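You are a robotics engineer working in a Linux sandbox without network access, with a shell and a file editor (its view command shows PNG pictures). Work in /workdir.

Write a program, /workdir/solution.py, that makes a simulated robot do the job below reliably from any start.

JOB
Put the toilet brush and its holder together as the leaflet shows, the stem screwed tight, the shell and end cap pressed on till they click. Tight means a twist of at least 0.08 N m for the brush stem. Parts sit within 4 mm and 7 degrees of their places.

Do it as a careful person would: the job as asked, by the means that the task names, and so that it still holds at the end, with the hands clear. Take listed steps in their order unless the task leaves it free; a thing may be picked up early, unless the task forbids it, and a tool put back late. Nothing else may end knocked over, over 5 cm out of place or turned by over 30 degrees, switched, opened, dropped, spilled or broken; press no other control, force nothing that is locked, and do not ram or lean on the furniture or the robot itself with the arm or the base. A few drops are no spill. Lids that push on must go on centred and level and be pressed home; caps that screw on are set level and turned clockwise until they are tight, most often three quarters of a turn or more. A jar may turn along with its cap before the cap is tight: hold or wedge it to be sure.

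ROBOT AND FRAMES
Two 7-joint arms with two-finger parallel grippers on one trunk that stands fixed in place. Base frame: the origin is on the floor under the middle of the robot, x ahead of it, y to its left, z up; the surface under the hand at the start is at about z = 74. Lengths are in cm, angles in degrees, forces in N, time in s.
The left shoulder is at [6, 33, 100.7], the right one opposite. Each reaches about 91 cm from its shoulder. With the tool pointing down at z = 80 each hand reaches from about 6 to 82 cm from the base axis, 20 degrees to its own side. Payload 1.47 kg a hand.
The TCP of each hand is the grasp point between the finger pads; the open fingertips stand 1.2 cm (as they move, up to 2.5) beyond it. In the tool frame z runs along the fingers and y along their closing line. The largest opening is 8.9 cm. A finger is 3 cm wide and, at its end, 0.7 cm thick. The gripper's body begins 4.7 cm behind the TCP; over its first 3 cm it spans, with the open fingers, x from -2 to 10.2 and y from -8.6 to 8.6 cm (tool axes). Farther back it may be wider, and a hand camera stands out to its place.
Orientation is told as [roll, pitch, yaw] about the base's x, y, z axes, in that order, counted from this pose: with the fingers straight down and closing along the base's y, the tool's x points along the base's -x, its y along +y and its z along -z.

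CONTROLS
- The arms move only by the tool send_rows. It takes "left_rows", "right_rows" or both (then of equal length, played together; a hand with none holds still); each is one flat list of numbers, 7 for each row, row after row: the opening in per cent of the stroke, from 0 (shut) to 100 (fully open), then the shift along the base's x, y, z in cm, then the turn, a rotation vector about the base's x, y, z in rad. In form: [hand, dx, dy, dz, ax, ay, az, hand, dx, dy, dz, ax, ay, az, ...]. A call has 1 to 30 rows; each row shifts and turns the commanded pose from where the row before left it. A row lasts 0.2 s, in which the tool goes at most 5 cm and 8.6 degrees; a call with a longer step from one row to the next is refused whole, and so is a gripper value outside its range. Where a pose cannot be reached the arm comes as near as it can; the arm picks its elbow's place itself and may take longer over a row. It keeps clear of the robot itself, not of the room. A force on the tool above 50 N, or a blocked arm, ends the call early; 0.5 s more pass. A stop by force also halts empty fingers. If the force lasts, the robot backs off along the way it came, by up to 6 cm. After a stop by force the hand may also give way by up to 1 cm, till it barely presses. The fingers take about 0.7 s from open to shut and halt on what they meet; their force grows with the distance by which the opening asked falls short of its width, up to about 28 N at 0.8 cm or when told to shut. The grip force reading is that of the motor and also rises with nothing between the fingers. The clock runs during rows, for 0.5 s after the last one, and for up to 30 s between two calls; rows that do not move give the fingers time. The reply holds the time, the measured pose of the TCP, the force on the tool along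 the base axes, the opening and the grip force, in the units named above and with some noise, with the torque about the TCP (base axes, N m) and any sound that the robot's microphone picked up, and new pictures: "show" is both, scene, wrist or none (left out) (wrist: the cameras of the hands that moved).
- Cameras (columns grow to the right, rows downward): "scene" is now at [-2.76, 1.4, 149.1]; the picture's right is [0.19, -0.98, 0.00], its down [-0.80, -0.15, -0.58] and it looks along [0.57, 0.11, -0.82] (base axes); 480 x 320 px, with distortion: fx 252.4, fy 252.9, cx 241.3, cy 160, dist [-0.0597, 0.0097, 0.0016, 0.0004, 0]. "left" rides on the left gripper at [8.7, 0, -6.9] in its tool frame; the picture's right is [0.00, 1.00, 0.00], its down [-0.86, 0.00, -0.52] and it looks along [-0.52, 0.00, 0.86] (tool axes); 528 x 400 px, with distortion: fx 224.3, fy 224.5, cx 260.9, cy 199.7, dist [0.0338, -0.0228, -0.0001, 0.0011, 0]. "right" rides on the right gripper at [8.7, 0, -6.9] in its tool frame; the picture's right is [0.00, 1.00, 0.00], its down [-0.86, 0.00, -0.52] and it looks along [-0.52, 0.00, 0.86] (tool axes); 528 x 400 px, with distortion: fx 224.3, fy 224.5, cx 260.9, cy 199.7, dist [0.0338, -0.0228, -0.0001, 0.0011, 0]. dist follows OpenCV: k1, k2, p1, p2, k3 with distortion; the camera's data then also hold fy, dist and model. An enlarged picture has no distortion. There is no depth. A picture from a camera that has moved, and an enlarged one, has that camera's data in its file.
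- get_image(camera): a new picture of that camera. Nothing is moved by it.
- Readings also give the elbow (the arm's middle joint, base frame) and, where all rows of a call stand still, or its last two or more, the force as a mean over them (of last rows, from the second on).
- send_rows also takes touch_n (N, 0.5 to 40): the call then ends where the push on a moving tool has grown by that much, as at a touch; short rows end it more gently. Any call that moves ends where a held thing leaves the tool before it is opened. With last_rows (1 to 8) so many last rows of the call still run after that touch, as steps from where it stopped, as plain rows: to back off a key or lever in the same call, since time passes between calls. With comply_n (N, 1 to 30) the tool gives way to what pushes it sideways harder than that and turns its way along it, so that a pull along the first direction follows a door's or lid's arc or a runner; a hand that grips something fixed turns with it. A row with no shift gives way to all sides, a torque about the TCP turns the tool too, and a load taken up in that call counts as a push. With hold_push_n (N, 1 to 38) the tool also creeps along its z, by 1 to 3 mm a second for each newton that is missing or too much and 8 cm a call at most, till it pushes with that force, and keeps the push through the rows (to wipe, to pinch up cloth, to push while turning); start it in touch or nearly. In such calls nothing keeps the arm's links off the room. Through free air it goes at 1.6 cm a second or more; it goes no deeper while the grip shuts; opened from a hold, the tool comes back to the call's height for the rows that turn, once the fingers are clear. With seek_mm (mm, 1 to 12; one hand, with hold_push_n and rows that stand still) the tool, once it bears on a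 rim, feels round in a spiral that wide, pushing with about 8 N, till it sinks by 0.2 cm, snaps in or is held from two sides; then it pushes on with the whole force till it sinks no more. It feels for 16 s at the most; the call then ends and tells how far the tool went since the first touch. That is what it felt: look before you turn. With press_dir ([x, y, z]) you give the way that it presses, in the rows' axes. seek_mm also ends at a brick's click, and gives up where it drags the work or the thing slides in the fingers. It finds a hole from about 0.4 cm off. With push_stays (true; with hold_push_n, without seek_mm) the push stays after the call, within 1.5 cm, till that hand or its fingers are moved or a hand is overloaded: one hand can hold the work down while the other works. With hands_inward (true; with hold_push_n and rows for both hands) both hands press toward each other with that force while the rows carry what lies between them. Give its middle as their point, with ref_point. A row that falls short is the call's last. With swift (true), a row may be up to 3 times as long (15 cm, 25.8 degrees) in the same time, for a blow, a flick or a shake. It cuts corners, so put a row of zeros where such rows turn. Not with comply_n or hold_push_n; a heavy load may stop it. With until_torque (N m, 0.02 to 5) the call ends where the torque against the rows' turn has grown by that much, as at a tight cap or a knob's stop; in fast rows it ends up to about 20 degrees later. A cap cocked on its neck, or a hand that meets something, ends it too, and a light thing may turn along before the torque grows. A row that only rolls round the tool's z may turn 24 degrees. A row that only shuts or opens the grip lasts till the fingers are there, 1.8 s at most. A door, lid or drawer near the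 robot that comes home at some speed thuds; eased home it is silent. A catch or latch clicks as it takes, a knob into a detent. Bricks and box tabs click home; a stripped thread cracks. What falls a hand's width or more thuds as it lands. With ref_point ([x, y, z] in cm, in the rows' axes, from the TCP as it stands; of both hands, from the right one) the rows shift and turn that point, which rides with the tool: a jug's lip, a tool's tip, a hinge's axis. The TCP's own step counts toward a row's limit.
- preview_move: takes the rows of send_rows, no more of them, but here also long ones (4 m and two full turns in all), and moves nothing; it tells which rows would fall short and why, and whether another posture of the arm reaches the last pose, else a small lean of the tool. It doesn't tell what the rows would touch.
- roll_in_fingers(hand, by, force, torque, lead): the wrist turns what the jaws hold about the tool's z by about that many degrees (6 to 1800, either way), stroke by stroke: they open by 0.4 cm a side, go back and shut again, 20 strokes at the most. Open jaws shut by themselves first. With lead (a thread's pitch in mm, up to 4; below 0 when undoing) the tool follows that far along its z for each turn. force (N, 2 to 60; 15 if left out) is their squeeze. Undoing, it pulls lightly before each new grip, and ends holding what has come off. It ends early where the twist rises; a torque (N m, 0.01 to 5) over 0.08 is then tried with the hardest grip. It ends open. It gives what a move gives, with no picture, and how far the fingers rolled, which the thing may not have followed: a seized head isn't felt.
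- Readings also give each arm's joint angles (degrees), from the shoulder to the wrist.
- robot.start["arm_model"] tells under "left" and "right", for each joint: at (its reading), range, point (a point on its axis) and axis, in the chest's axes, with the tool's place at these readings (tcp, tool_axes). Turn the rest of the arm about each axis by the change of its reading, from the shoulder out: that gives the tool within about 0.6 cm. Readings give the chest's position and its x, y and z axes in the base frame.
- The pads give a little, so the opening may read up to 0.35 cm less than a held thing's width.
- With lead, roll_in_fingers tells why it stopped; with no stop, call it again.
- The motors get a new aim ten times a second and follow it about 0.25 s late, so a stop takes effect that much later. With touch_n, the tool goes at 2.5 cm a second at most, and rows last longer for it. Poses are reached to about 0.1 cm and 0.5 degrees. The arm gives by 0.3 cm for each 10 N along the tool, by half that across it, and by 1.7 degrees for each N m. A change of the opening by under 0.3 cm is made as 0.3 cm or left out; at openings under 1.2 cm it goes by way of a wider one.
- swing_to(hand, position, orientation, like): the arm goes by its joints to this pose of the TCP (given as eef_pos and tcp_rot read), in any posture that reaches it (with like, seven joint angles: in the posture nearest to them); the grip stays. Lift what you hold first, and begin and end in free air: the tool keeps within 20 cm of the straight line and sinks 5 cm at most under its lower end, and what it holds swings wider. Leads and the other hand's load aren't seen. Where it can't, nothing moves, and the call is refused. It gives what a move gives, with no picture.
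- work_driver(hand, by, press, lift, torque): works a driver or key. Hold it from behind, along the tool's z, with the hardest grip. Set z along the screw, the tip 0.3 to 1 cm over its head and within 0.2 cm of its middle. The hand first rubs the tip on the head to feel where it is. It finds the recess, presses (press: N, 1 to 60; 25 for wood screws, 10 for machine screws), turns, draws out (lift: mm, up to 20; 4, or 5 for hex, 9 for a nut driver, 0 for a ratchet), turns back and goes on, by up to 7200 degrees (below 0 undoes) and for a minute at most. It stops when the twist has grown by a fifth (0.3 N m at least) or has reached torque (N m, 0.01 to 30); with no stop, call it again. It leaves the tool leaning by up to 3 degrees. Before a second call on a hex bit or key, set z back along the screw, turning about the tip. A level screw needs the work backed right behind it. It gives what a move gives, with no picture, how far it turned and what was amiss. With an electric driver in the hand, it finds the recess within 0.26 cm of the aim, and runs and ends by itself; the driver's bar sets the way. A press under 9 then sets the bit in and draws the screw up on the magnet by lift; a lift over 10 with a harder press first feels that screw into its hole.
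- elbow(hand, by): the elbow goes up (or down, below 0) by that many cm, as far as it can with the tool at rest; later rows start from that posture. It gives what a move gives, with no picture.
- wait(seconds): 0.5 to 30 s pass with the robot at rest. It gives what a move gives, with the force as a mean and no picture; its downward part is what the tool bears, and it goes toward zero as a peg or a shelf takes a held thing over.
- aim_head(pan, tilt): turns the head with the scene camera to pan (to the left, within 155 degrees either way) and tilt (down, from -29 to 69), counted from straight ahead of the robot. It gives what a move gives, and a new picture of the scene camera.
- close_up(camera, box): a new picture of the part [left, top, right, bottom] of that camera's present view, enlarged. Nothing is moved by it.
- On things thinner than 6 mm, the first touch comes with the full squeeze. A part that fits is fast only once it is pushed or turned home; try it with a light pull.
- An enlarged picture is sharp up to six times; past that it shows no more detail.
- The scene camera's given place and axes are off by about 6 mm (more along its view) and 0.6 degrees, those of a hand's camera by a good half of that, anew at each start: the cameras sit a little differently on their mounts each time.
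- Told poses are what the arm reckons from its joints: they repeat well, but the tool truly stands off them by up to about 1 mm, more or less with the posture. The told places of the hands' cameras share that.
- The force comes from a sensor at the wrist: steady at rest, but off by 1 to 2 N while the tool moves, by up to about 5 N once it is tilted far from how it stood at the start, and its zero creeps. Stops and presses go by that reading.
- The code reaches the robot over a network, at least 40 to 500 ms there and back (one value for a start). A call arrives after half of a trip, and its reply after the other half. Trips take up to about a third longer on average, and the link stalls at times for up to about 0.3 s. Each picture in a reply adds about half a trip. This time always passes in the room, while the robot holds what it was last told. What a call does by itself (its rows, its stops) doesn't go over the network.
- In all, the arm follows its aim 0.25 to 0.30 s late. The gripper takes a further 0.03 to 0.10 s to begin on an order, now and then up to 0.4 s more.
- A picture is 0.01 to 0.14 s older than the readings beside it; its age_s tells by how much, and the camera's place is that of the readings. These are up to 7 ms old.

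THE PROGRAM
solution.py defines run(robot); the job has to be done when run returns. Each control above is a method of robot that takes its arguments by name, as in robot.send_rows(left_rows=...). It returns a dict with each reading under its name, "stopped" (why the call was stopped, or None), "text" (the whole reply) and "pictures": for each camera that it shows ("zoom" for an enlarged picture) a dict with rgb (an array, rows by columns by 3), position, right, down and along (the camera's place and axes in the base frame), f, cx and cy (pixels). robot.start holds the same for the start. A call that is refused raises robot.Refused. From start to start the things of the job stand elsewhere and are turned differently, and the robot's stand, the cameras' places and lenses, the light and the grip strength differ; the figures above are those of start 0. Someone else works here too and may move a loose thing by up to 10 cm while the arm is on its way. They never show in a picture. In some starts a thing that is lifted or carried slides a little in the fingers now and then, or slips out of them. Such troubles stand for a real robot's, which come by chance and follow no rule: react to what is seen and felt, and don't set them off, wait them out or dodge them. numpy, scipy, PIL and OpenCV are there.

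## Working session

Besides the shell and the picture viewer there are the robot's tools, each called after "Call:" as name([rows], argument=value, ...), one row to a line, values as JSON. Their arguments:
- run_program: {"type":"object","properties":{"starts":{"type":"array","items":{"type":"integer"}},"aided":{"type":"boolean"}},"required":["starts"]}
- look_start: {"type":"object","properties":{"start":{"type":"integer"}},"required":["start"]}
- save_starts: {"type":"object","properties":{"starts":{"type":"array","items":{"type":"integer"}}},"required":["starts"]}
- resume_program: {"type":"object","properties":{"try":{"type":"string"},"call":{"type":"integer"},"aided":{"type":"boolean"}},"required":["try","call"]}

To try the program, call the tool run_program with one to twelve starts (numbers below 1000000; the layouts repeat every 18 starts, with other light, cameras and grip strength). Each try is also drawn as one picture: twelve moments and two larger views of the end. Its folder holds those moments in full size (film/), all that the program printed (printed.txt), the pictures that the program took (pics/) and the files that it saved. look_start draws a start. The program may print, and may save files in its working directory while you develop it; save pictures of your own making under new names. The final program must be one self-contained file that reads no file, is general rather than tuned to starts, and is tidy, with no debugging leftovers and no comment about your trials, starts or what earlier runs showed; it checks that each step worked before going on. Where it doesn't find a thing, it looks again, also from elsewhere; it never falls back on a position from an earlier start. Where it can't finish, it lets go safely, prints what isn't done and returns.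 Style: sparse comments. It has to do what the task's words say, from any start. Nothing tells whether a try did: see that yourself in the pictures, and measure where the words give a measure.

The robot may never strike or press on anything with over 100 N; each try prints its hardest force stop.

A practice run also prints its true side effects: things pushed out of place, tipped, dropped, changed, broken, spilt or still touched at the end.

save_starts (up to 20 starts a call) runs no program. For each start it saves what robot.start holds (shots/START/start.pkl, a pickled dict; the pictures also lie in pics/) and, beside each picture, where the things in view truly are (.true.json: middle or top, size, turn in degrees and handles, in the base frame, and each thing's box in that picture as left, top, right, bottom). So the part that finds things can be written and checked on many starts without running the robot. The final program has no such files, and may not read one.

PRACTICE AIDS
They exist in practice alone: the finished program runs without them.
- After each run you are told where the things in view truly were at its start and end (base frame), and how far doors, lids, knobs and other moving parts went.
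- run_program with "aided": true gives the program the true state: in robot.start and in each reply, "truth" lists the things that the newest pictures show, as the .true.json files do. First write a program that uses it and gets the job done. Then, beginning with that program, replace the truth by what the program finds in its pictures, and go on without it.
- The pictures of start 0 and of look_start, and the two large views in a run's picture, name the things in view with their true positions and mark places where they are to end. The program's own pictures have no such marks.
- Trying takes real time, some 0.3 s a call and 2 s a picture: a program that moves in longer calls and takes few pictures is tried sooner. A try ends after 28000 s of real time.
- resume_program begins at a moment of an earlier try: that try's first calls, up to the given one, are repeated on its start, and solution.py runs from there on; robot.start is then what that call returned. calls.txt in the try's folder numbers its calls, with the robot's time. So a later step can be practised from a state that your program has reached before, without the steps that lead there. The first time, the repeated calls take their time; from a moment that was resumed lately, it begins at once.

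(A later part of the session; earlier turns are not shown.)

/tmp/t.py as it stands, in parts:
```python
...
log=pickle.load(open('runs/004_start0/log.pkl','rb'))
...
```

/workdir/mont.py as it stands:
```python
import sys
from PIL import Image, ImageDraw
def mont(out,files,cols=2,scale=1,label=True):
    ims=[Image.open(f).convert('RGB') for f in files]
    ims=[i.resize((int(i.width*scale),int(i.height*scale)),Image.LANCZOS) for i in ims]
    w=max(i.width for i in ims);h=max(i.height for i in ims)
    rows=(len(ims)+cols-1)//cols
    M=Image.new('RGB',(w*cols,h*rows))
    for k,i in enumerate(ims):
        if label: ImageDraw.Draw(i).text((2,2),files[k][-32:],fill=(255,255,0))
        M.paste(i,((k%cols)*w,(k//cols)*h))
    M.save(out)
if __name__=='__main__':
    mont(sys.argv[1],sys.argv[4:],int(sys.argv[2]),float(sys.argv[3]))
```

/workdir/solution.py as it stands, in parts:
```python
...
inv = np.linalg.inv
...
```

View /workdir/pics/m1.png

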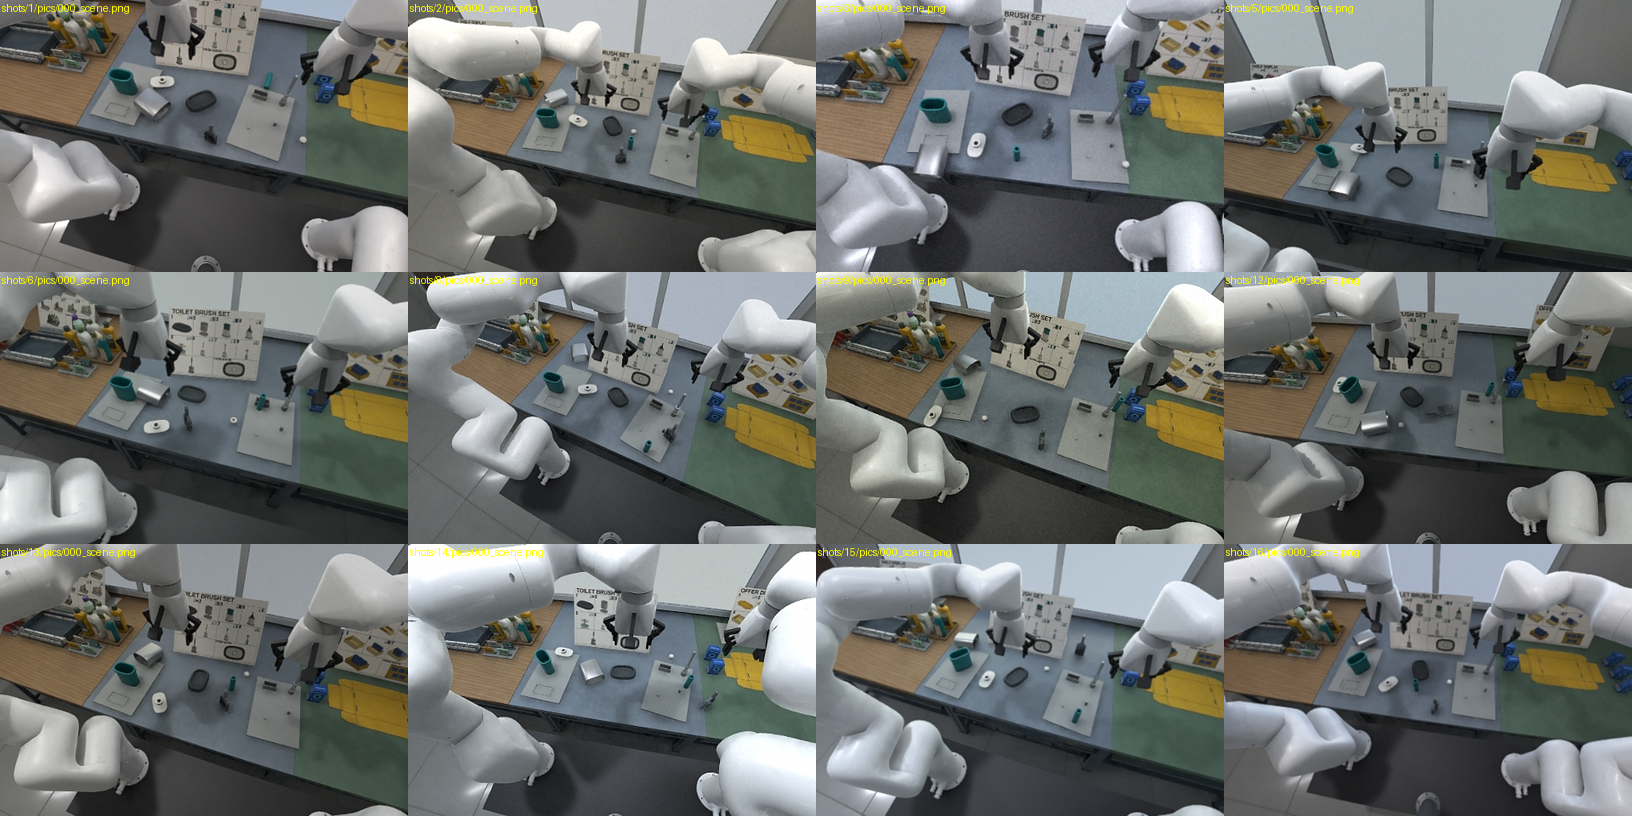

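```bash
cd /workdir; mkdir -p src; cat > src/a_geo.py <<'E'
"""Puts the toilet brush and its holder together.

The parts are found by fitting the edges of their models to the pictures. Each is taken in a grasp
that also suits its place, or else passed to the other hand, and is measured again before it goes in.
Lengths are in cm; a pose is a 4 by 4 matrix in the base frame.
"""
import itertools

import cv2
import numpy as np
from numpy.linalg import inv, norm
from scipy import ndimage
from scipy.spatial import cKDTree
from scipy.spatial.transform import Rotation

X, Y, Z = np.eye(3)
TABLE = 74.0
STROKE = 8.9


# ---------------------------------------------------------------- geometry

def pose(rotation=np.eye(3), position=(0, 0, 0)):
    T = np.eye(4)
    T[:3, :3], T[:3, 3] = rotation, position
    return T


def shift(offset):
    return pose(position=offset)


def turn(axis, degrees, about=(0, 0, 0)):
    R = cv2.Rodrigues(np.radians(degrees) * np.asarray(axis, float))[0]
    return pose(R, about - R @ about)


def unit(v):
    return v / np.maximum(norm(v, axis=-1, keepdims=True), 1e-9)


def frame(x, y, z, position):
    return pose(Rotation.from_matrix(np.array([x, y, z]).T).as_matrix(), position)


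def apply(T, points):
    return points @ T[:3, :3].T + T[:3, 3]


def spin(A, B):
    """The rotation vector that turns pose A into pose B."""
    return Rotation.from_matrix(B[..., :3, :3] @ np.swapaxes(A[..., :3, :3], -1, -2)).as_rotvec()


def angle(A, B):
    return np.degrees(norm(spin(A, B), axis=-1))


def between(A, B, step=4.0):
    """Evenly spaced poses on the straight way from A to B, without A."""
    way, twist = B[:3, 3] - A[:3, 3], np.degrees(spin(A, B))
    count = max(1, int(np.ceil(max(norm(way) / step, norm(twist) / 7.5))))
    return [shift(t * way) @ turn(twist, t, A[:3, 3]) @ A for t in np.arange(1, count + 1) / count]


def lattice(*axes):
    return np.stack(np.meshgrid(*axes, indexing='ij'), -1).reshape(-1, len(axes))


def thinned(points, spacing):
    return points[np.unique(np.round(points / spacing), axis=0, return_index=True)[1]]


DOWN = turn(Y, 180)

E
cat > src/b_arm.py <<'E'

# ---------------------------------------------------------------- the robot

class Chain:
    """Kinematics of one arm, for many postures at once."""

    RADII = np.array([7.5, 7.5, 7.5, 7.5, 7, 7, 7, 7, 5, 4.5, 4.5])

    def __init__(self, start, side):
        model = start['arm_model'][side]
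        chest = frame(*start['chest axes'], start['chest position'])
        self.zero = np.radians(model['at'])
        self.low, self.high = np.radians(model['range']).T
        self.points = apply(chest, np.array(model['point']))
        self.axes = unit(np.array(model['axis'])) @ chest[:3, :3].T
        self.tool = chest @ frame(*model['tool_axes'], model['tcp'])

    def forward(self, q):
        """Tool poses, joint points and joint axes for postures q."""
        R, p = np.tile(np.eye(3), (len(q), 1, 1)), np.zeros((len(q), 3))
        points, axes = np.zeros((2, len(q), 7, 3))
        for j, (point, axis) in enumerate(zip(self.points, self.axes)):
            points[:, j], axes[:, j] = R @ point + p, R @ axis
            a, K = (q[:, j] - self.zero[j])[:, None, None], np.cross(axis, -np.eye(3))
            R = R @ (np.eye(3) + np.sin(a) * K + (1 - np.cos(a)) * (K @ K))
            p = points[:, j] - R @ point
        T = np.tile(np.eye(4), (len(q), 1, 1))
        T[:, :3, :3], T[:, :3, 3] = R, p
        return T @ self.tool, points, axes

    def solve(self, goals, q, steps=30):
        """Postures near q for the goals, with costs that are infinite where they fall short."""
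        goals = np.array(goals)
        for remaining in range(steps, -1, -1):
            T, points, axes = self.forward(q)
            error = np.c_[(goals[:, :3, 3] - T[:, :3, 3]) / 30, spin(T, goals)]
            if not remaining:
                break
            J = np.concatenate([np.cross(axes, T[:, None, :3, 3] - points) / 30, axes], 2)
            inverse = J @ inv(J.transpose(0, 2, 1) @ J + 0.001 * np.eye(6))
            ease = 0.6 * (np.clip(q, self.low + 0.6, self.high - 0.6) - q) - q * [0, 0, 0.25, 0, 0.05, 0, 0]
            ease *= remaining > 4
            step = ease + (inverse @ (error - (ease[:, None] @ J)[:, 0])[..., None])[..., 0]
            step /= np.maximum(1, np.abs(step).max(1, keepdims=True) / 0.4)
            q = np.clip(q + step, self.low + 0.15, self.high - 0.15)
        room = np.c_[np.minimum(q - self.low, self.high - q), np.abs(q[:, 5]), q[:, 3] - 0.5]
        cost = q ** 2 @ [0.03, 0, 0.5, 0, 0.1, 0, 0.02] + 8 * (np.maximum(0, 0.5 - room) ** 2).sum(1)
        return q, np.where(norm(error, axis=1) < 0.004, cost, np.inf)

    def reach(self, goals):
        """The best posture for each goal, and its cost."""
        goals = np.array(goals)
        wrists = [(roll, 75, twist) for roll in (0, 70, -70) for twist in (-120, 0, 120)]
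        q = np.radians([[0, 0, 0, 90, *wrist] for wrist in wrists]) * np.ones((len(goals), 1, 1))
        way = goals[:, :3, 3] - 22 * goals[:, :3, 2] - self.points[0]
        q[:, :, 0] = self.axes[0, 2] * np.arctan2(way[:, 1], way[:, 0])[:, None]
        q, cost = self.solve(np.repeat(goals, len(wrists), 0), q.reshape(-1, 7))
        best = cost.reshape(len(goals), -1).argmin(1) + len(wrists) * np.arange(len(goals))
        return q[best], cost[best]

    def balls(self, q):
        """Centres of the balls that wrap the links."""
        T, points, axes = self.forward(q)
        shoulder, elbow, wrist = points[:, 0], points[:, 3], points[:, 5]
        return np.stack([shoulder + t * (elbow - shoulder) for t in (0.3, 0.65, 1)]
                        + [wrist + t * axes[:, 4] for t in (28, 21, 14, 7, 0)]
                        + [T[:, :3, 3] - t * T[:, :3, 2] for t in (26, 21, 17)], 1)


def tip(width):
    """How far the fingertips stand beyond the TCP."""
    return np.sqrt(5.5 ** 2 - (width / 2 - 0.9) ** 2) - 2.99


def hand_boxes(width):
    """Lower and upper corners of the boxes that wrap a hand, in its tool frame; the fingers come first."""
    y, z = width / 2, tip(width)
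    fingers = np.array([[(-1.5, y, z - 3.8), (1.5, y + 0.7, z)],
                        [(-0.8, y + 0.5, z - 4.5), (0.8, y + 1.3, z - 1)],
                        [(-1.5, y + 0.3, z - 7), (1.5, y + 3.4, z - 4)]])
    mirrored = np.sort(fingers * [1, -1, 1], 1)
    body = [[(-1.6, -5.4 - 0.73 * y, -10), (1.6, 5.4 + 0.73 * y, -4.7)],
            [(-2.1, -5.2, -8), (2.1, 5.2, -4.7)],
            [(-4.5, -5.2, -15), (3.9, 5.2, -7.2)],
            [(2, -2, -11), (10.9, 2, -6)]]
    return np.concatenate([np.stack([fingers, mirrored], 1).reshape(-1, 2, 3), body])


def box_points(boxes, spacing):
    return np.concatenate([lattice(*[np.linspace(a, b, 2 + int((b - a) / spacing)) for a, b in box.T])
                           for box in boxes])


def box_distance(boxes, tools, points):
    """For each tool pose, how far its boxes stay from the points."""
    boxes, points = np.float32(boxes)[..., None], np.float32(points).T
    low, high = boxes[:, 0].min(0) - 4, boxes[:, 1].max(0) + 4
    distances = []
    for T in np.float32(tools):
        local = T[:3, :3].T @ (points - T[:3, 3:])
        local = local[:, ((local > low) & (local < high)).all(0)]
        gap = np.maximum(boxes[:, 0] - local, local - boxes[:, 1])
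        distances.append((norm(np.maximum(gap, 0), axis=1) + np.minimum(gap.max(1), 0)).min(initial=4))
    return np.array(distances)


class Figure:
    """The room that an arm takes up at one moment."""

    def __init__(self, arm):
        self.tool, self.boxes = arm.tool, hand_boxes(arm.opening)
        self.balls = arm.chain.balls(arm.joints[None])[0]

    def hides(self, eye, points):
        rays = points - eye
        local = rays @ self.tool[:3, :3] + 1e-9
        corners = self.boxes + [[-0.25], [0.25]] - apply(inv(self.tool), eye)
        t = corners[..., None] / local.T
        enter, leave = t.min(1).max(1), t.max(1).min(1)
        by_hand = ((enter < leave) & (enter > 0) & (enter < 1)).any(0)
        along = np.clip((self.balls - eye) @ rays.T / (rays ** 2).sum(1), 0, 1)
        passing = norm(along[..., None] * rays + eye - self.balls[:, None], axis=2)
        return by_hand | (passing < Chain.RADII[:, None]).any(0)


class Link:
    """Calls the robot and keeps its newest readings and what it has heard."""

    def __init__(self, robot):
        self.robot, self.readings, self.sounds = robot, dict(robot.start), ''

    def __call__(self, control, **arguments):
        reply = getattr(self.robot, control)(**arguments)
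        self.readings.update(reply)
        self.sounds += reply.get('heard', '')
        return reply


class Arm:
    def __init__(self, link, side):
        self.link, self.side = link, side
        self.chain = Chain(link.readings, side)
        self.width = STROKE
        self.load = self.grasp = None

    def reading(self, name):
        return np.array(self.link.readings[f'{self.side}_{name}'])

    @property
    def tool(self):
        rotation = Rotation.from_euler('xyz', self.reading('tcp_rot'), degrees=True)
        return pose(rotation.as_matrix(), self.reading('eef_pos')) @ DOWN

    @property
    def joints(self):
        return np.radians(self.reading('joint angles'))

    @property
    def opening(self):
        return float(self.reading('opening'))

    def follow(self, path, **options):
        """Moves through the poses; tells why it stopped early, or else gives an empty text."""
        poses = np.array([self.tool, *path])
        rows = np.c_[np.full(len(path), 100 * self.width / STROKE),
                     np.diff(poses[:, :3, 3], axis=0), spin(poses[:-1], poses[1:])]
        for chunk in np.array_split(rows, -(-len(rows) // 30)):
            reply = self.link('send_rows', **{f'{self.side}_rows': chunk.ravel().tolist()}, **options)
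            if reply['stopped']:
                return reply['stopped']
        return ''

    def slide(self, goal, step=4.0, **options):
        return self.follow(between(self.tool, goal, step), **options)

    def open(self, width):
        self.width = min(width, STROKE)
        self.follow([self.tool] * 2)

E
cat > dev/log.py <<'E'

import pickle, time
np.set_printoptions(precision=2, suppress=True, linewidth=170)
_call = Link.__call__
_LOG = []
def _logged(self, control, **kw):
    r = _call(self, control, **kw)
    pics = {k: {a: b for a, b in v.items() if a != 'rgb'} for k, v in r.get('pictures', {}).items()}
    _LOG.append((len(_LOG) + 1, control, kw, {k: v for k, v in self.readings.items() if k not in ('pictures', 'arm_model', 'text')}, pics, r.get('heard'), r.get('stopped')))
    h = kw.get('hand') or ('left' if 'left_rows' in kw else 'right' if 'right_rows' in kw else None)
    if h:
        keys = ('time_s', 'left_', 'right_', 'chest', 'head pan', 'left joints allow', 'right joints allow')
        n = len(kw.get(h + '_rows', [])) // 7
        print(f' #{len(_LOG)} t{r.get("time_s"):.0f} {control[:4]}{n or ""} {h[0].upper()}', {k: v for k, v in kw.items() if 'rows' not in k and k not in ('hand', 'like', 'position', 'orientation')} or '', r.get(h + '_eef_pos'), r.get(h + '_tcp_rot'), 'F', r.get(h + '_ft_force'), 'op', r.get(h + '_opening'),
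              ' | '.join(l for l in r['text'].split('\n') if not l.startswith(keys)))
    else:
        print(f' #{len(_LOG)} pic', control, kw.get('camera'))
    return r
Link.__call__ = _logged
E
cat > dev/tail2.py <<'E'
_run = run
def run(robot):
    t0 = time.process_time()
    pickle.dump({k: v for k, v in robot.start.items() if k != 'pictures'}, open('start.pkl', 'wb'))
    try: _run(robot)
    except Exception:
        import traceback; print(traceback.format_exc())
    pickle.dump(_LOG, open('log.pkl', 'wb'))
    print('cpu', round(time.process_time() - t0), 'calls', len(_LOG))
    print(' ' * 2600)
E
cat > dev/c1.py <<'E'
MOUNT = frame([0, 1, 0], [-.8549, 0, -.5188], [-.5188, 0, .8549], [8.7, 0, -6.9])
def eye_pose(position, az, el):
    return shift(position) @ turn(Z, az) @ turn(Y, el) @ frame(Y, Z, X, (0, 0, 0)) @ inv(MOUNT)
def travel(arm, goal):
    q1, c = arm.chain.reach([goal])
    if not np.isfinite(c[0]) or c[0] > 2.5: print('unreachable', goal[:3, 3], c); return False
    q0 = arm.chain.solve([arm.tool], arm.joints[None])[0]
    t = np.linspace(0, 1, 7)[1:, None]
    K = arm.chain.forward(q0 + t * (q1 - q0))[0]
    K[:, :3, 3] = arm.tool[:3, 3] + t * (goal[:3, 3] - arm.tool[:3, 3]); K[-1] = goal
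    path = [arm.tool]
    for k in K: path += between(path[-1], k)
    arm.follow(path[1:])
    print('   plan', np.degrees(q1[0]).round(), c.round(2), 'got', np.degrees(arm.joints).round(), 'err', arm.tool[:3, 3] - goal[:3, 3], round(angle(arm.tool, goal), 2))
    return True
def zoom(link, lens, cam, T, P, rad):
    c = apply(inv(T), np.array(P)); H, W = lens['rgb'].shape[:2]
    u = c[:2] / c[2] * lens['f'] + [lens['cx'], lens['cy']]
    hh = np.clip(rad * lens['f'] / c[2], H / 12, H / 2 - 1); ww = hh * W / H
    u = np.clip(u, [ww, hh], [W - ww, H - hh])
    link('close_up', camera=cam, box=[float(v) for v in (u[0] - ww, u[1] - hh, u[0] + ww, u[1] + hh)])
def run(robot):
    link = Link(robot); L, R = Arm(link, 'left'), Arm(link, 'right')
    for a in (L, R): a.slide(shift(Z * (110 - a.tool[2, 3])) @ a.tool)
    def pair(a, T):
        if not travel(a, T): return
        link('get_image', camera=a.side); a.slide(a.tool @ shift(4 * Y)); link('get_image', camera=a.side)
    pair(L, eye_pose((46, 6, 116), 90, 65))
    pair(L, eye_pose((52, 38, 120), 180, 85))
    pair(L, eye_pose((48, 60, 116), -90, 70))
    travel(L, eye_pose((28, 62, 116), -70, 45))
    pair(R, eye_pose((44, 14, 116), -90, 68))
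    pair(R, eye_pose((52, -10, 120), 180, 85))
    pair(R, eye_pose((48, -34, 116), 90, 65))
    travel(R, eye_pose((32, -48, 116), 70, 45))
    p = link('aim_head', pan=15, tilt=54)['pictures']['scene']
    T = frame(p['right'], p['down'], p['along'], p['position'])
    for y in (45, 13, -19): zoom(link, p, 'scene', T, (47, y, 78), 23)
E
cat > mk2.sh <<'E'
cat "$@" dev/log.py dev/tail2.py > solution.py
E
bash mk2.sh src/a_geo.py src/b_arm.py dev/c1.py; python - <<'E'
import pickle,time
exec(open('solution.py').read())
st=pickle.load(open('shots/0/start.pkl','rb'))
for side,P in (('left',[((46, 6, 116), 90, 65),((52, 38, 120), 180, 85),((48, 60, 116), -90, 70),((28, 62, 116), -70, 45)]),('right',[((44, 14, 116), -90, 68),((52, -10, 120), 180, 85),((48, -34, 116), 90, 65),((32, -48, 116), 70, 45)])):
    ch=Chain(st,side); G=[eye_pose(*p) for p in P]; t=time.time(); q,c=ch.reach(G); print(time.time()-t)
    for g,a,b in zip(G,q,c): print(g[:3,3],g[:3,2],np.degrees(a).round(),b)
for s in range(0,36,2):
    st=pickle.load(open(f'shots/{s}/start.pkl','rb')); print(st['left_eef_pos'],st['left_joint angles'],st['right_eef_pos'],st['right_joint angles'])
E
```

```text
0.01474452018737793
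[ 46.    13.9  108.19] [-0.   -0.11 -0.99] [ 22.  -9.   0. 109.   6.  78. -69.] 0.034311797328822585
[ 47.25  38.   109.96] [ 0.44 -0.   -0.9 ] [ -7. -32.  -1. 134.   4.  52. -10.] 0.0017586711386440219
[ 48.    52.81 107.54] [-0.    0.2  -0.98] [-20.  -6.  -0. 108. -11.  75.  72.] 0.03921983474766135
[ 31.45  52.52 111.37] [ 0.08 -0.22 -0.97] [-44. -25.  -3. 117.  11.  94.  64.] 0.0474831875023388
0.014000415802001953
[ 44.     6.52 107.79] [-0.    0.16 -0.99] [ 43.   8.   1.  90.   7.  75. -48.] 0.03234402295965754
[ 47.25 -10.   109.96] [ 0.44 -0.   -0.9 ] [ 31. -18.   4. 122. -16.  55.  42.] 0.02944831499684466
[ 48.   -26.1  108.19] [-0.   -0.11 -0.99] [ 11.  -9.   2. 108.  -6.  83. 103.] 0.06767777071273332
[ 35.45 -38.52 111.37] [ 0.08  0.22 -0.97] [-20. -35.  -1. 125.  13.  90.  89.] 0.05726704803677959
[43.15, 16.77, 100.7] [39.1, -14.0, -14.1, 124.5, -3.6, 69.2, -153.3] [53.81, -24.45, 98.27] [-68.5, 25.3, 89.7, 110.3, -26.8, 71.6, -150.0]
[47.11, 20.76, 98.4] [35.2, -8.9, -17.7, 123.4, -2.9, 65.0, -161.0] [44.87, -11.19, 98.43] [28.1, -5.1, 1.2, 119.8, 0.0, 65.3, -150.9]
[47.55, 24.35, 99.08] [89.7, -29.5, -66.6, 121.8, -28.3, 72.9, -144.9] [43.87, -14.83, 105.39] [86.7, -20.7, -51.8, 114.5, -16.5, 79.0, -140.0]
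[37.5, 27.17, 109.08] [52.2, -36.4, -28.8, 124.0, -16.6, 88.9, -151.2] [44.1, -13.94, 102.98] [83.3, -17.0, -50.3, 117.2, -13.3, 74.2, -142.0]
[40.16, 23.0, 106.69] [82.9, -41.1, -46.7, 122.0, -28.7, 89.0, -135.2] [48.96, -11.0, 101.14] [22.2, 1.0, 4.9, 108.4, -0.1, 70.6, -152.8]
[46.18, 27.71, 103.51] [72.7, -27.2, -53.8, 119.6, -22.1, 78.2, -153.0] [43.54, -15.66, 102.51] [83.1, -21.1, -50.5, 120.0, -16.7, 74.5, -140.9]
[42.83, 17.49, 102.3] [39.2, -15.6, -14.5, 123.3, -4.1, 71.9, -153.6] [38.43, -25.65, 108.44] [74.6, -42.9, -41.0, 122.6, -26.5, 92.2, -139.1]
[39.03, 3.16, 109.1] [35.3, -6.4, 6.3, 103.6, 0.7, 82.8, -138.5] [42.96, -31.75, 106.66] [-63.8, -37.1, 48.0, 120.1, 26.6, 87.0, 156.2]
[41.35, 20.8, 107.69] [37.5, -21.2, -15.0, 119.1, -5.5, 81.4, -155.7] [43.77, -14.95, 101.77] [83.3, -19.3, -50.9, 120.3, -15.5, 72.7, -141.2]
[48.34, 25.96, 100.04] [79.0, -20.8, -61.7, 120.3, -19.3, 71.0, -154.5] [37.36, -11.71, 107.6] [61.8, -21.3, -22.5, 118.4, -8.2, 81.5, -138.2]
[47.5, 21.51, 100.31] [34.1, -9.1, -17.5, 120.3, -2.9, 68.4, -162.1] [43.62, -15.46, 99.46] [83.4, -19.7, -52.2, 124.0, -16.6, 69.2, -141.1]
[42.04, 19.44, 107.5] [38.2, -18.8, -14.6, 117.5, -4.8, 80.8, -154.8] [44.29, -13.49, 101.92] [56.7, -10.7, -27.5, 118.4, -5.2, 71.0, -148.6]
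[43.88, 34.58, 104.61] [-55.8, -28.5, 42.8, 122.7, 19.3, 79.5, 159.8] [45.78, -6.74, 99.86] [27.9, 0.2, 5.5, 111.5, 0.0, 68.3, -146.6]
[40.94, 21.59, 103.98] [37.6, -22.7, -16.3, 126.3, -6.4, 75.7, -155.9] [44.96, -11.09, 103.01] [33.9, -6.2, -4.3, 113.4, -0.5, 72.8, -150.2]
[45.82, 21.34, 107.79] [65.0, -17.4, -41.4, 111.6, -11.5, 81.8, -153.4] [43.67, -15.28, 103.51] [83.2, -20.3, -50.1, 118.1, -15.9, 75.8, -141.1]
[44.02, 14.17, 98.33] [39.8, -9.3, -12.7, 124.1, -2.3, 65.1, -151.7] [40.59, -22.31, 108.31] [78.3, -35.6, -43.9, 118.8, -23.8, 88.5, -139.2]
[38.88, 4.82, 106.99] [32.7, -9.0, 7.3, 109.7, 1.1, 79.3, -140.4] [47.52, -39.76, 99.06] [-60.0, -15.2, 46.5, 123.6, 11.9, 67.4, 160.9]
[48.55, 22.22, 99.37] [94.9, -25.9, -70.2, 118.9, -25.6, 72.1, -145.1] [44.66, -12.08, 104.86] [42.9, -7.9, -13.5, 111.9, -1.9, 75.9, -150.0]
```

Call:
run_program(starts=[0,4,14])

```text
start 0: the program ran to its end; ended at 40 s after 32 calls; force stops 0; side effects: none; picture: runs/016_start0/film.png
truly, at the start (base frame, cm): holder foot middle [49.0, 13.1, 74.9], turned -173.0 degrees; drip cup middle [44.3, 42.8, 79.6], turned -140.0 degrees; brush head middle [39.4, 2.3, 80.9], turned 11.0 degrees; splash guard middle [36.9, 26.4, 75.2], turned -109.0 degrees; handle grip middle [53.3, 3.2, 78.2], turned 65.0 degrees; holder shell middle [49.8, 28.6, 76.9], turned 97.0 degrees; brush stem middle [55.3, -20.9, 83.0], turned -92.0 degrees; end cap middle [60.0, 0.6, 75.0], turned -93.0 degrees; cistern block box middle [61.0, -33.5, 78.1], turned -86.0 degrees; brush parts board middle [45.4, -15.1, 75.6], turned -92.0 degrees; cistern block box middle [70.0, -33.0, 78.1], turned -96.0 degrees; yellow display tray left inner wall middle [65.5, -43.1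, 74.1], turned to 0.0 degrees (shut 90.0, open 0.0); yellow display tray left wall top middle [65.5, -46.0, 74.1], turned to 0.0 degrees (shut 90.0, open 0.0); yellow display tray left front ear middle [56.1, -48.9, 74.1], turned to 0.0 degrees (shut 90.0, open 0.0); yellow display tray left outer wall middle [65.5, -49.0, 74.1], turned to 0.0 degrees (shut 90.0, open 0.0); brush leaflet middle [78.2, 14.3, 87.3], turned -92.0 degrees
truly, at the end (base frame, cm): holder foot middle [49.0, 13.1, 74.9], turned -173.0 degrees; drip cup middle [44.3, 42.8, 79.6], turned -140.0 degrees; brush head middle [39.4, 2.3, 80.9], turned 11.0 degrees; splash guard middle [36.9, 26.4, 75.2], turned -109.0 degrees; handle grip middle [53.3, 3.2, 78.2], turned 65.0 degrees; holder shell middle [49.8, 28.6, 76.9], turned 97.0 degrees; brush stem middle [55.3, -20.9, 83.0], turned -92.0 degrees; end cap middle [60.0, 0.6, 75.0], turned -93.0 degrees; holder parts board middle [47.2, 46.2, 74.5], turned -94.0 degrees; cistern block box middle [61.0, -33.5, 78.1], turned -86.0 degrees; yellow display tray left front ear middle [56.1, -48.9, 74.1], turned to 0.0 degrees (shut 90.0, open 0.0); brush parts board middle [45.4, -15.1, 75.6], turned -92.0 degrees
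truly, parts that move: yellow display tray left inner wall turns from 90 (shut) to 0 (open) degrees: 0 at the start, 0 to 0 on the way, 0 at the end; yellow display tray left wall top turns from 90 (shut) to 0 (open) degrees: 0 at the start, 0 to 0 on the way, 0 at the end; yellow display tray left front ear turns from 90 (shut) to 0 (open) degrees: 0 at the start, 0 to 0 on the way, 0 at the end; yellow display tray left outer wall turns from 90 (shut) to 0 (open) degrees: 0 at the start, 0 to 0 on the way, 0 at the end; yellow display tray left back ear turns from 90 (shut) to 0 (open) degrees: 0 at the start, 0 to 0 on the way, 0 at the end

start 4: the program ran to its end; ended at 41 s after 32 calls; force stops 0; side effects: none; picture: runs/016_start4/film.png
truly, at the start (base frame, cm): holder foot middle [55.6, 22.2, 74.9], turned -150.0 degrees; drip cup middle [47.6, 46.9, 79.6], turned 74.0 degrees; brush head middle [63.5, 4.4, 80.9], turned 140.0 degrees; splash guard middle [37.4, 14.5, 75.2], turned 131.0 degrees; handle grip middle [53.4, -19.9, 79.0], turned -84.0 degrees; holder shell middle [73.1, 55.4, 76.9], turned -99.0 degrees; brush stem middle [57.6, -16.7, 83.0], turned -86.0 degrees; end cap middle [54.7, 32.5, 75.0], turned -55.0 degrees; brush parts board middle [47.2, -11.9, 75.6], turned -86.0 degrees; brush leaflet middle [77.8, 21.0, 87.3], turned -91.0 degrees; cistern block box middle [61.0, -28.5, 78.1], turned -86.0 degrees; holder parts board middle [46.0, 51.1, 74.5], turned -76.0 degrees; cistern block box middle [70.0, -28.0, 78.1], turned -96.0 degrees; yellow display tray left front ear middle [56.1, -43.9, 74.1], turned to 0.0 degrees (shut 90.0, open 0.0); yellow display tray left inner wall middle [65.5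, -38.1, 74.1], turned to 0.0 degrees (shut 90.0, open 0.0)
truly, at the end (base frame, cm): holder foot middle [55.6, 22.2, 74.9], turned -150.0 degrees; drip cup middle [47.6, 46.9, 79.6], turned 74.0 degrees; brush head middle [63.5, 4.4, 80.9], turned 140.0 degrees; splash guard middle [37.4, 14.5, 75.2], turned 131.0 degrees; handle grip middle [53.4, -19.9, 79.0], turned -84.0 degrees; holder shell middle [73.1, 55.4, 76.9], turned -99.0 degrees; brush stem middle [57.6, -16.7, 83.0], turned -86.0 degrees; end cap middle [54.7, 32.5, 75.0], turned -55.0 degrees; holder parts board middle [46.0, 51.1, 74.5], turned -76.0 degrees; yellow display tray left front ear middle [56.1, -43.9, 74.1], turned to 0.0 degrees (shut 90.0, open 0.0); cistern block box middle [61.0, -28.5, 78.1], turned -86.0 degrees
truly, parts that move: yellow display tray left front ear turns from 90 (shut) to 0 (open) degrees: 0 at the start, 0 to 0 on the way, 0 at the end; yellow display tray left inner wall turns from 90 (shut) to 0 (open) degrees: 0 at the start, 0 to 0 on the way, 0 at the end; yellow display tray left wall top turns from 90 (shut) to 0 (open) degrees: 0 at the start, 0 to 0 on the way, 0 at the end; yellow display tray left outer wall turns from 90 (shut) to 0 (open) degrees: 0 at the start, 0 to 0 on the way, 0 at the end

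start 14: the program ran to its end; ended at 43 s after 33 calls; force stops 0; side effects: none; picture: runs/016_start14/film.png
truly, at the start (base frame, cm): holder foot middle [52.6, 6.6, 74.9], turned 97.0 degrees; drip cup middle [48.3, 44.8, 79.6], turned 48.0 degrees; brush head middle [40.1, -32.5, 81.0], turned -51.0 degrees; splash guard middle [59.9, 40.1, 76.0], turned 84.0 degrees; handle grip middle [48.9, -24.3, 79.0], turned -80.0 degrees; holder shell middle [48.4, 21.7, 76.9], turned 123.0 degrees; brush stem middle [56.0, -23.4, 83.0], turned -100.0 degrees; end cap middle [66.9, -17.5, 75.0], turned 70.0 degrees; cistern block box middle [61.0, -38.5, 78.1], turned -86.0 degrees; brush parts board middle [47.1, -16.3, 75.6], turned -100.0 degrees; cistern block box middle [70.0, -38.0, 78.1], turned -96.0 degrees; yellow display tray left front ear middle [56.1, -53.9, 74.1], turned to 0.0 degrees (shut 90.0, open 0.0); yellow display tray left inner wall middle [65.5, -48.1, 74.1], turned to 0.0 degrees (shut 90.0, open 0.0); yellow display tray left wall top middle [65.5, -51.0, 74.1], turned to 0.0 degrees (shut 90.0, open 0.0)
truly, at the end (base frame, cm): holder foot middle [52.6, 6.6, 74.9], turned 97.0 degrees; drip cup middle [48.3, 44.8, 79.6], turned 48.0 degrees; brush head middle [40.1, -32.5, 81.0], turned -51.0 degrees; splash guard middle [59.9, 40.1, 76.0], turned 84.0 degrees; handle grip middle [48.9, -24.3, 79.0], turned -80.0 degrees; holder shell middle [48.4, 21.7, 76.9], turned 123.0 degrees; brush stem middle [56.0, -23.4, 83.0], turned -100.0 degrees; end cap middle [66.9, -17.5, 75.0], turned 70.0 degrees; holder parts board middle [45.6, 41.9, 74.5], turned -93.0 degrees; cistern block box middle [61.0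, -38.5, 78.1], turned -86.0 degrees; brush parts board middle [47.1, -16.3, 75.6], turned -100.0 degrees
truly, parts that move: yellow display tray left front ear turns from 90 (shut) to 0 (open) degrees: 0 at the start, 0 to 0 on the way, 0 at the end; yellow display tray left inner wall turns from 90 (shut) to 0 (open) degrees: 0 at the start, 0 to 0 on the way, 0 at the end; yellow display tray left wall top turns from 90 (shut) to 0 (open) degrees: 0 at the start, 0 to 0 on the way, 0 at the end
```

```bash
cd /workdir; for s in 0 4 14; do grep -e plan -e unreach -e reach runs/016_start$s/printed.txt; echo; done; ls runs/016_start4/pics/*png | xargs -n1 basename | tr '\n' ' '; python mont.py pics/m1.png 3 1 $(ls runs/016_start4/pics/*png | sed -n '4p;6p;8p;10p;12p;14p;17,19p')
```

```text
   plan [ 22.  -9.   0. 109.   6.  78. -69.] [0.03] got [ 30.  -9.  -7. 108.   5.  78. -68.] err [ 0.09 -0.02  0.04] 0.26
   plan [ -7. -32.  -1. 134.   4.  52. -10.] [0.] got [  2. -33.  -9. 134.  -2.  52.  -5.] err [ 0.01  0.03 -0.  ] 0.39
   plan [-20.  -6.  -0. 108. -11.  75.  72.] [0.04] got [-20.  -7.   0. 108. -11.  75.  72.] err [-0.04 -0.02 -0.08] 0.35
   plan [-44. -25.  -3. 117.  11.  94.  64.] [0.05] got [-29. -26. -13. 117.   7.  93.  70.] err [-0.   -0.09 -0.1 ] 0.21
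   plan [ 43.   8.   1.  90.   7.  75. -48.] [0.03] got [-13.  18.  68.  90. -12.  76. -36.] err [ 0.09  0.03 -0.05] 0.26
   plan [ 31. -18.   4. 122. -16.  55.  42.] [0.03] got [-25. -31.  48. 122.  15.  55.  18.] err [-0.04 -0.08  0.06] 0.31
   plan [ 11.  -9.   2. 108.  -6.  83. 103.] [0.07] got [-61. -23.  61. 107.  14.  84.  86.] err [ 0.16  0.14 -0.01] 0.27
   plan [-20. -35.  -1. 125.  13.  90.  89.] [0.06] got [-56. -38.  22. 124.  26.  97.  73.] err [ 0.05  0.09 -0.04] 0.25

   plan [ 22.  -9.   0. 109.   6.  78. -69.] [0.03] got [ 77. -14. -48. 108.  -5.  78. -60.] err [ 0.01  0.04 -0.02] 0.21
   plan [ -7. -32.  -1. 134.   4.  52. -10.] [0.] got [ 34. -40. -32. 133. -26.  57.  13.] err [-0.06  0.04  0.09] 0.41
   plan [-20.  -6.  -0. 108. -11.  75.  72.] [0.04] got [ 15.  -7. -33. 107. -15.  76.  75.] err [0.11 0.14 0.  ] 0.27
   plan [-44. -25.  -3. 117.  11.  94.  64.] [0.05] got [  6. -35. -36. 117.  -6.  93.  84.] err [ 0.04 -0.03 -0.09] 0.41
   plan [ 43.   8.   0.  91.   7.  75. -48.] [0.03] got [ 86.  12. -49.  90.  17.  77. -54.] err [0.04 0.1  0.07] 0.35
   plan [ 31. -18.   4. 122. -16.  55.  41.] [0.03] got [ 81. -24. -37. 121. -37.  63.  56.] err [ 0.05 -0.04 -0.04] 0.41
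   plan [ 11.  -9.   2. 108.  -6.  83. 103.] [0.07] got [ 60. -13. -42. 107. -14.  85. 111.] err [-0.02  0.05  0.04] 0.25
   plan [-20. -35.  -1. 125.  13.  90.  89.] [0.06] got [ 45. -52. -38. 124. -18.  92. 125.] err [ 0.12 -0.05  0.03] 0.25

   plan [ 22.  -9.   0. 109.   6.  78. -69.] [0.03] got [ 22.  -9.   1. 108.   6.  78. -68.] err [-0.02 -0.01  0.01] 0.15
   plan [ -7. -32.  -1. 134.   4.  52. -10.] [0.] got [ -6. -32.  -2. 134.   3.  52.  -9.] err [0.02 0.08 0.06] 0.27
   plan [-20.  -6.  -0. 108. -11.  75.  72.] [0.04] got [-29.  -7.   8. 108. -10.  75.  71.] err [-0.02 -0.03 -0.03] 0.25
   plan [-44. -25.  -3. 117.  11.  94.  64.] [0.05] got [-36. -25.  -8. 117.   9.  94.  66.] err [-0.11  0.01 -0.18] 0.4
   plan [ 43.   8.   0.  90.   7.  75. -48.] [0.03] got [ -1.  12.  50.  91.  -3.  75. -41.] err [-0.02 -0.1   0.16] 0.34
   plan [ 31. -18.   4. 122. -16.  55.  42.] [0.03] got [-14. -25.  41. 122.   6.  54.  25.] err [ 0.13 -0.02 -0.12] 0.36
   plan [ 11.  -9.   2. 108.  -6.  83. 103.] [0.07] got [-38. -13.  45. 108.   3.  83.  96.] err [0.17 0.01 0.08] 0.3
   plan [-20. -35.  -1. 125.  13.  90.  89.] [0.06] got [-42. -36.  13. 124.  21.  94.  80.] err [0.04 0.04 0.02] 0.17

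000_left.png 000_right.png 000_scene.png 005_left.png 007_left.png 010_left.png 012_left.png 015_left.png 017_left.png 021_right.png 023_right.png 026_right.png 028_right.png 031_right.png 033_right.png 035_scene.png 036_zoom.png 037_zoom.png 038_zoom.png 
```

View /workdir/pics/m1.png

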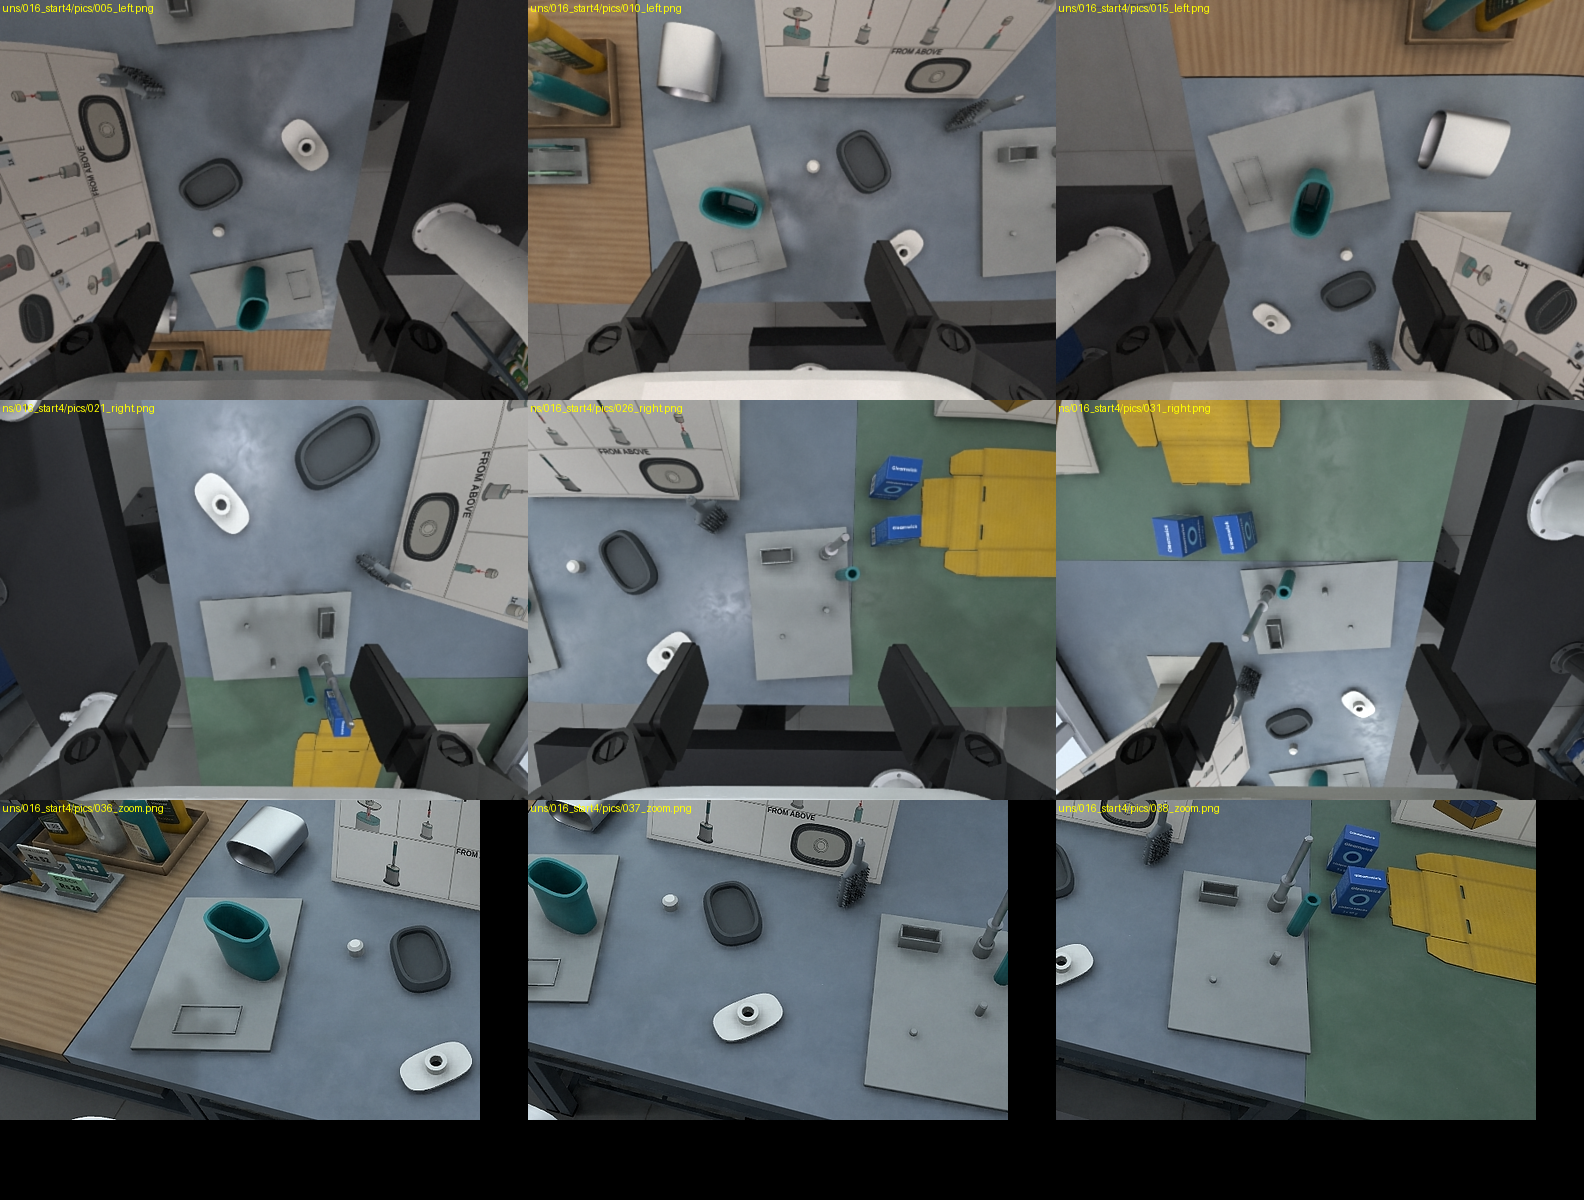

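```bash
cd /workdir; python - <<'E'
s=open('dev/c1.py').read()
s=s.replace("""    return True
def zoom""","""    if np.abs(arm.joints - q1[0]).max() > .45:
        try:
            arm.link('swing_to', hand=arm.side, position=goal[:3, 3].tolist(), orientation=Rotation.from_matrix((goal @ DOWN)[:3, :3]).as_euler('xyz', degrees=True).tolist(), like=np.degrees(q1[0]).tolist())
            print('   plan swing got', np.degrees(arm.joints).round())
        except arm.link.robot.Refused as e: print('   plan refused', e)
    return True
def zoom""")
open('dev/c1.py','w').write(s)
E
bash mk2.sh src/a_geo.py src/b_arm.py dev/c1.py
```

```text
(no output)
```

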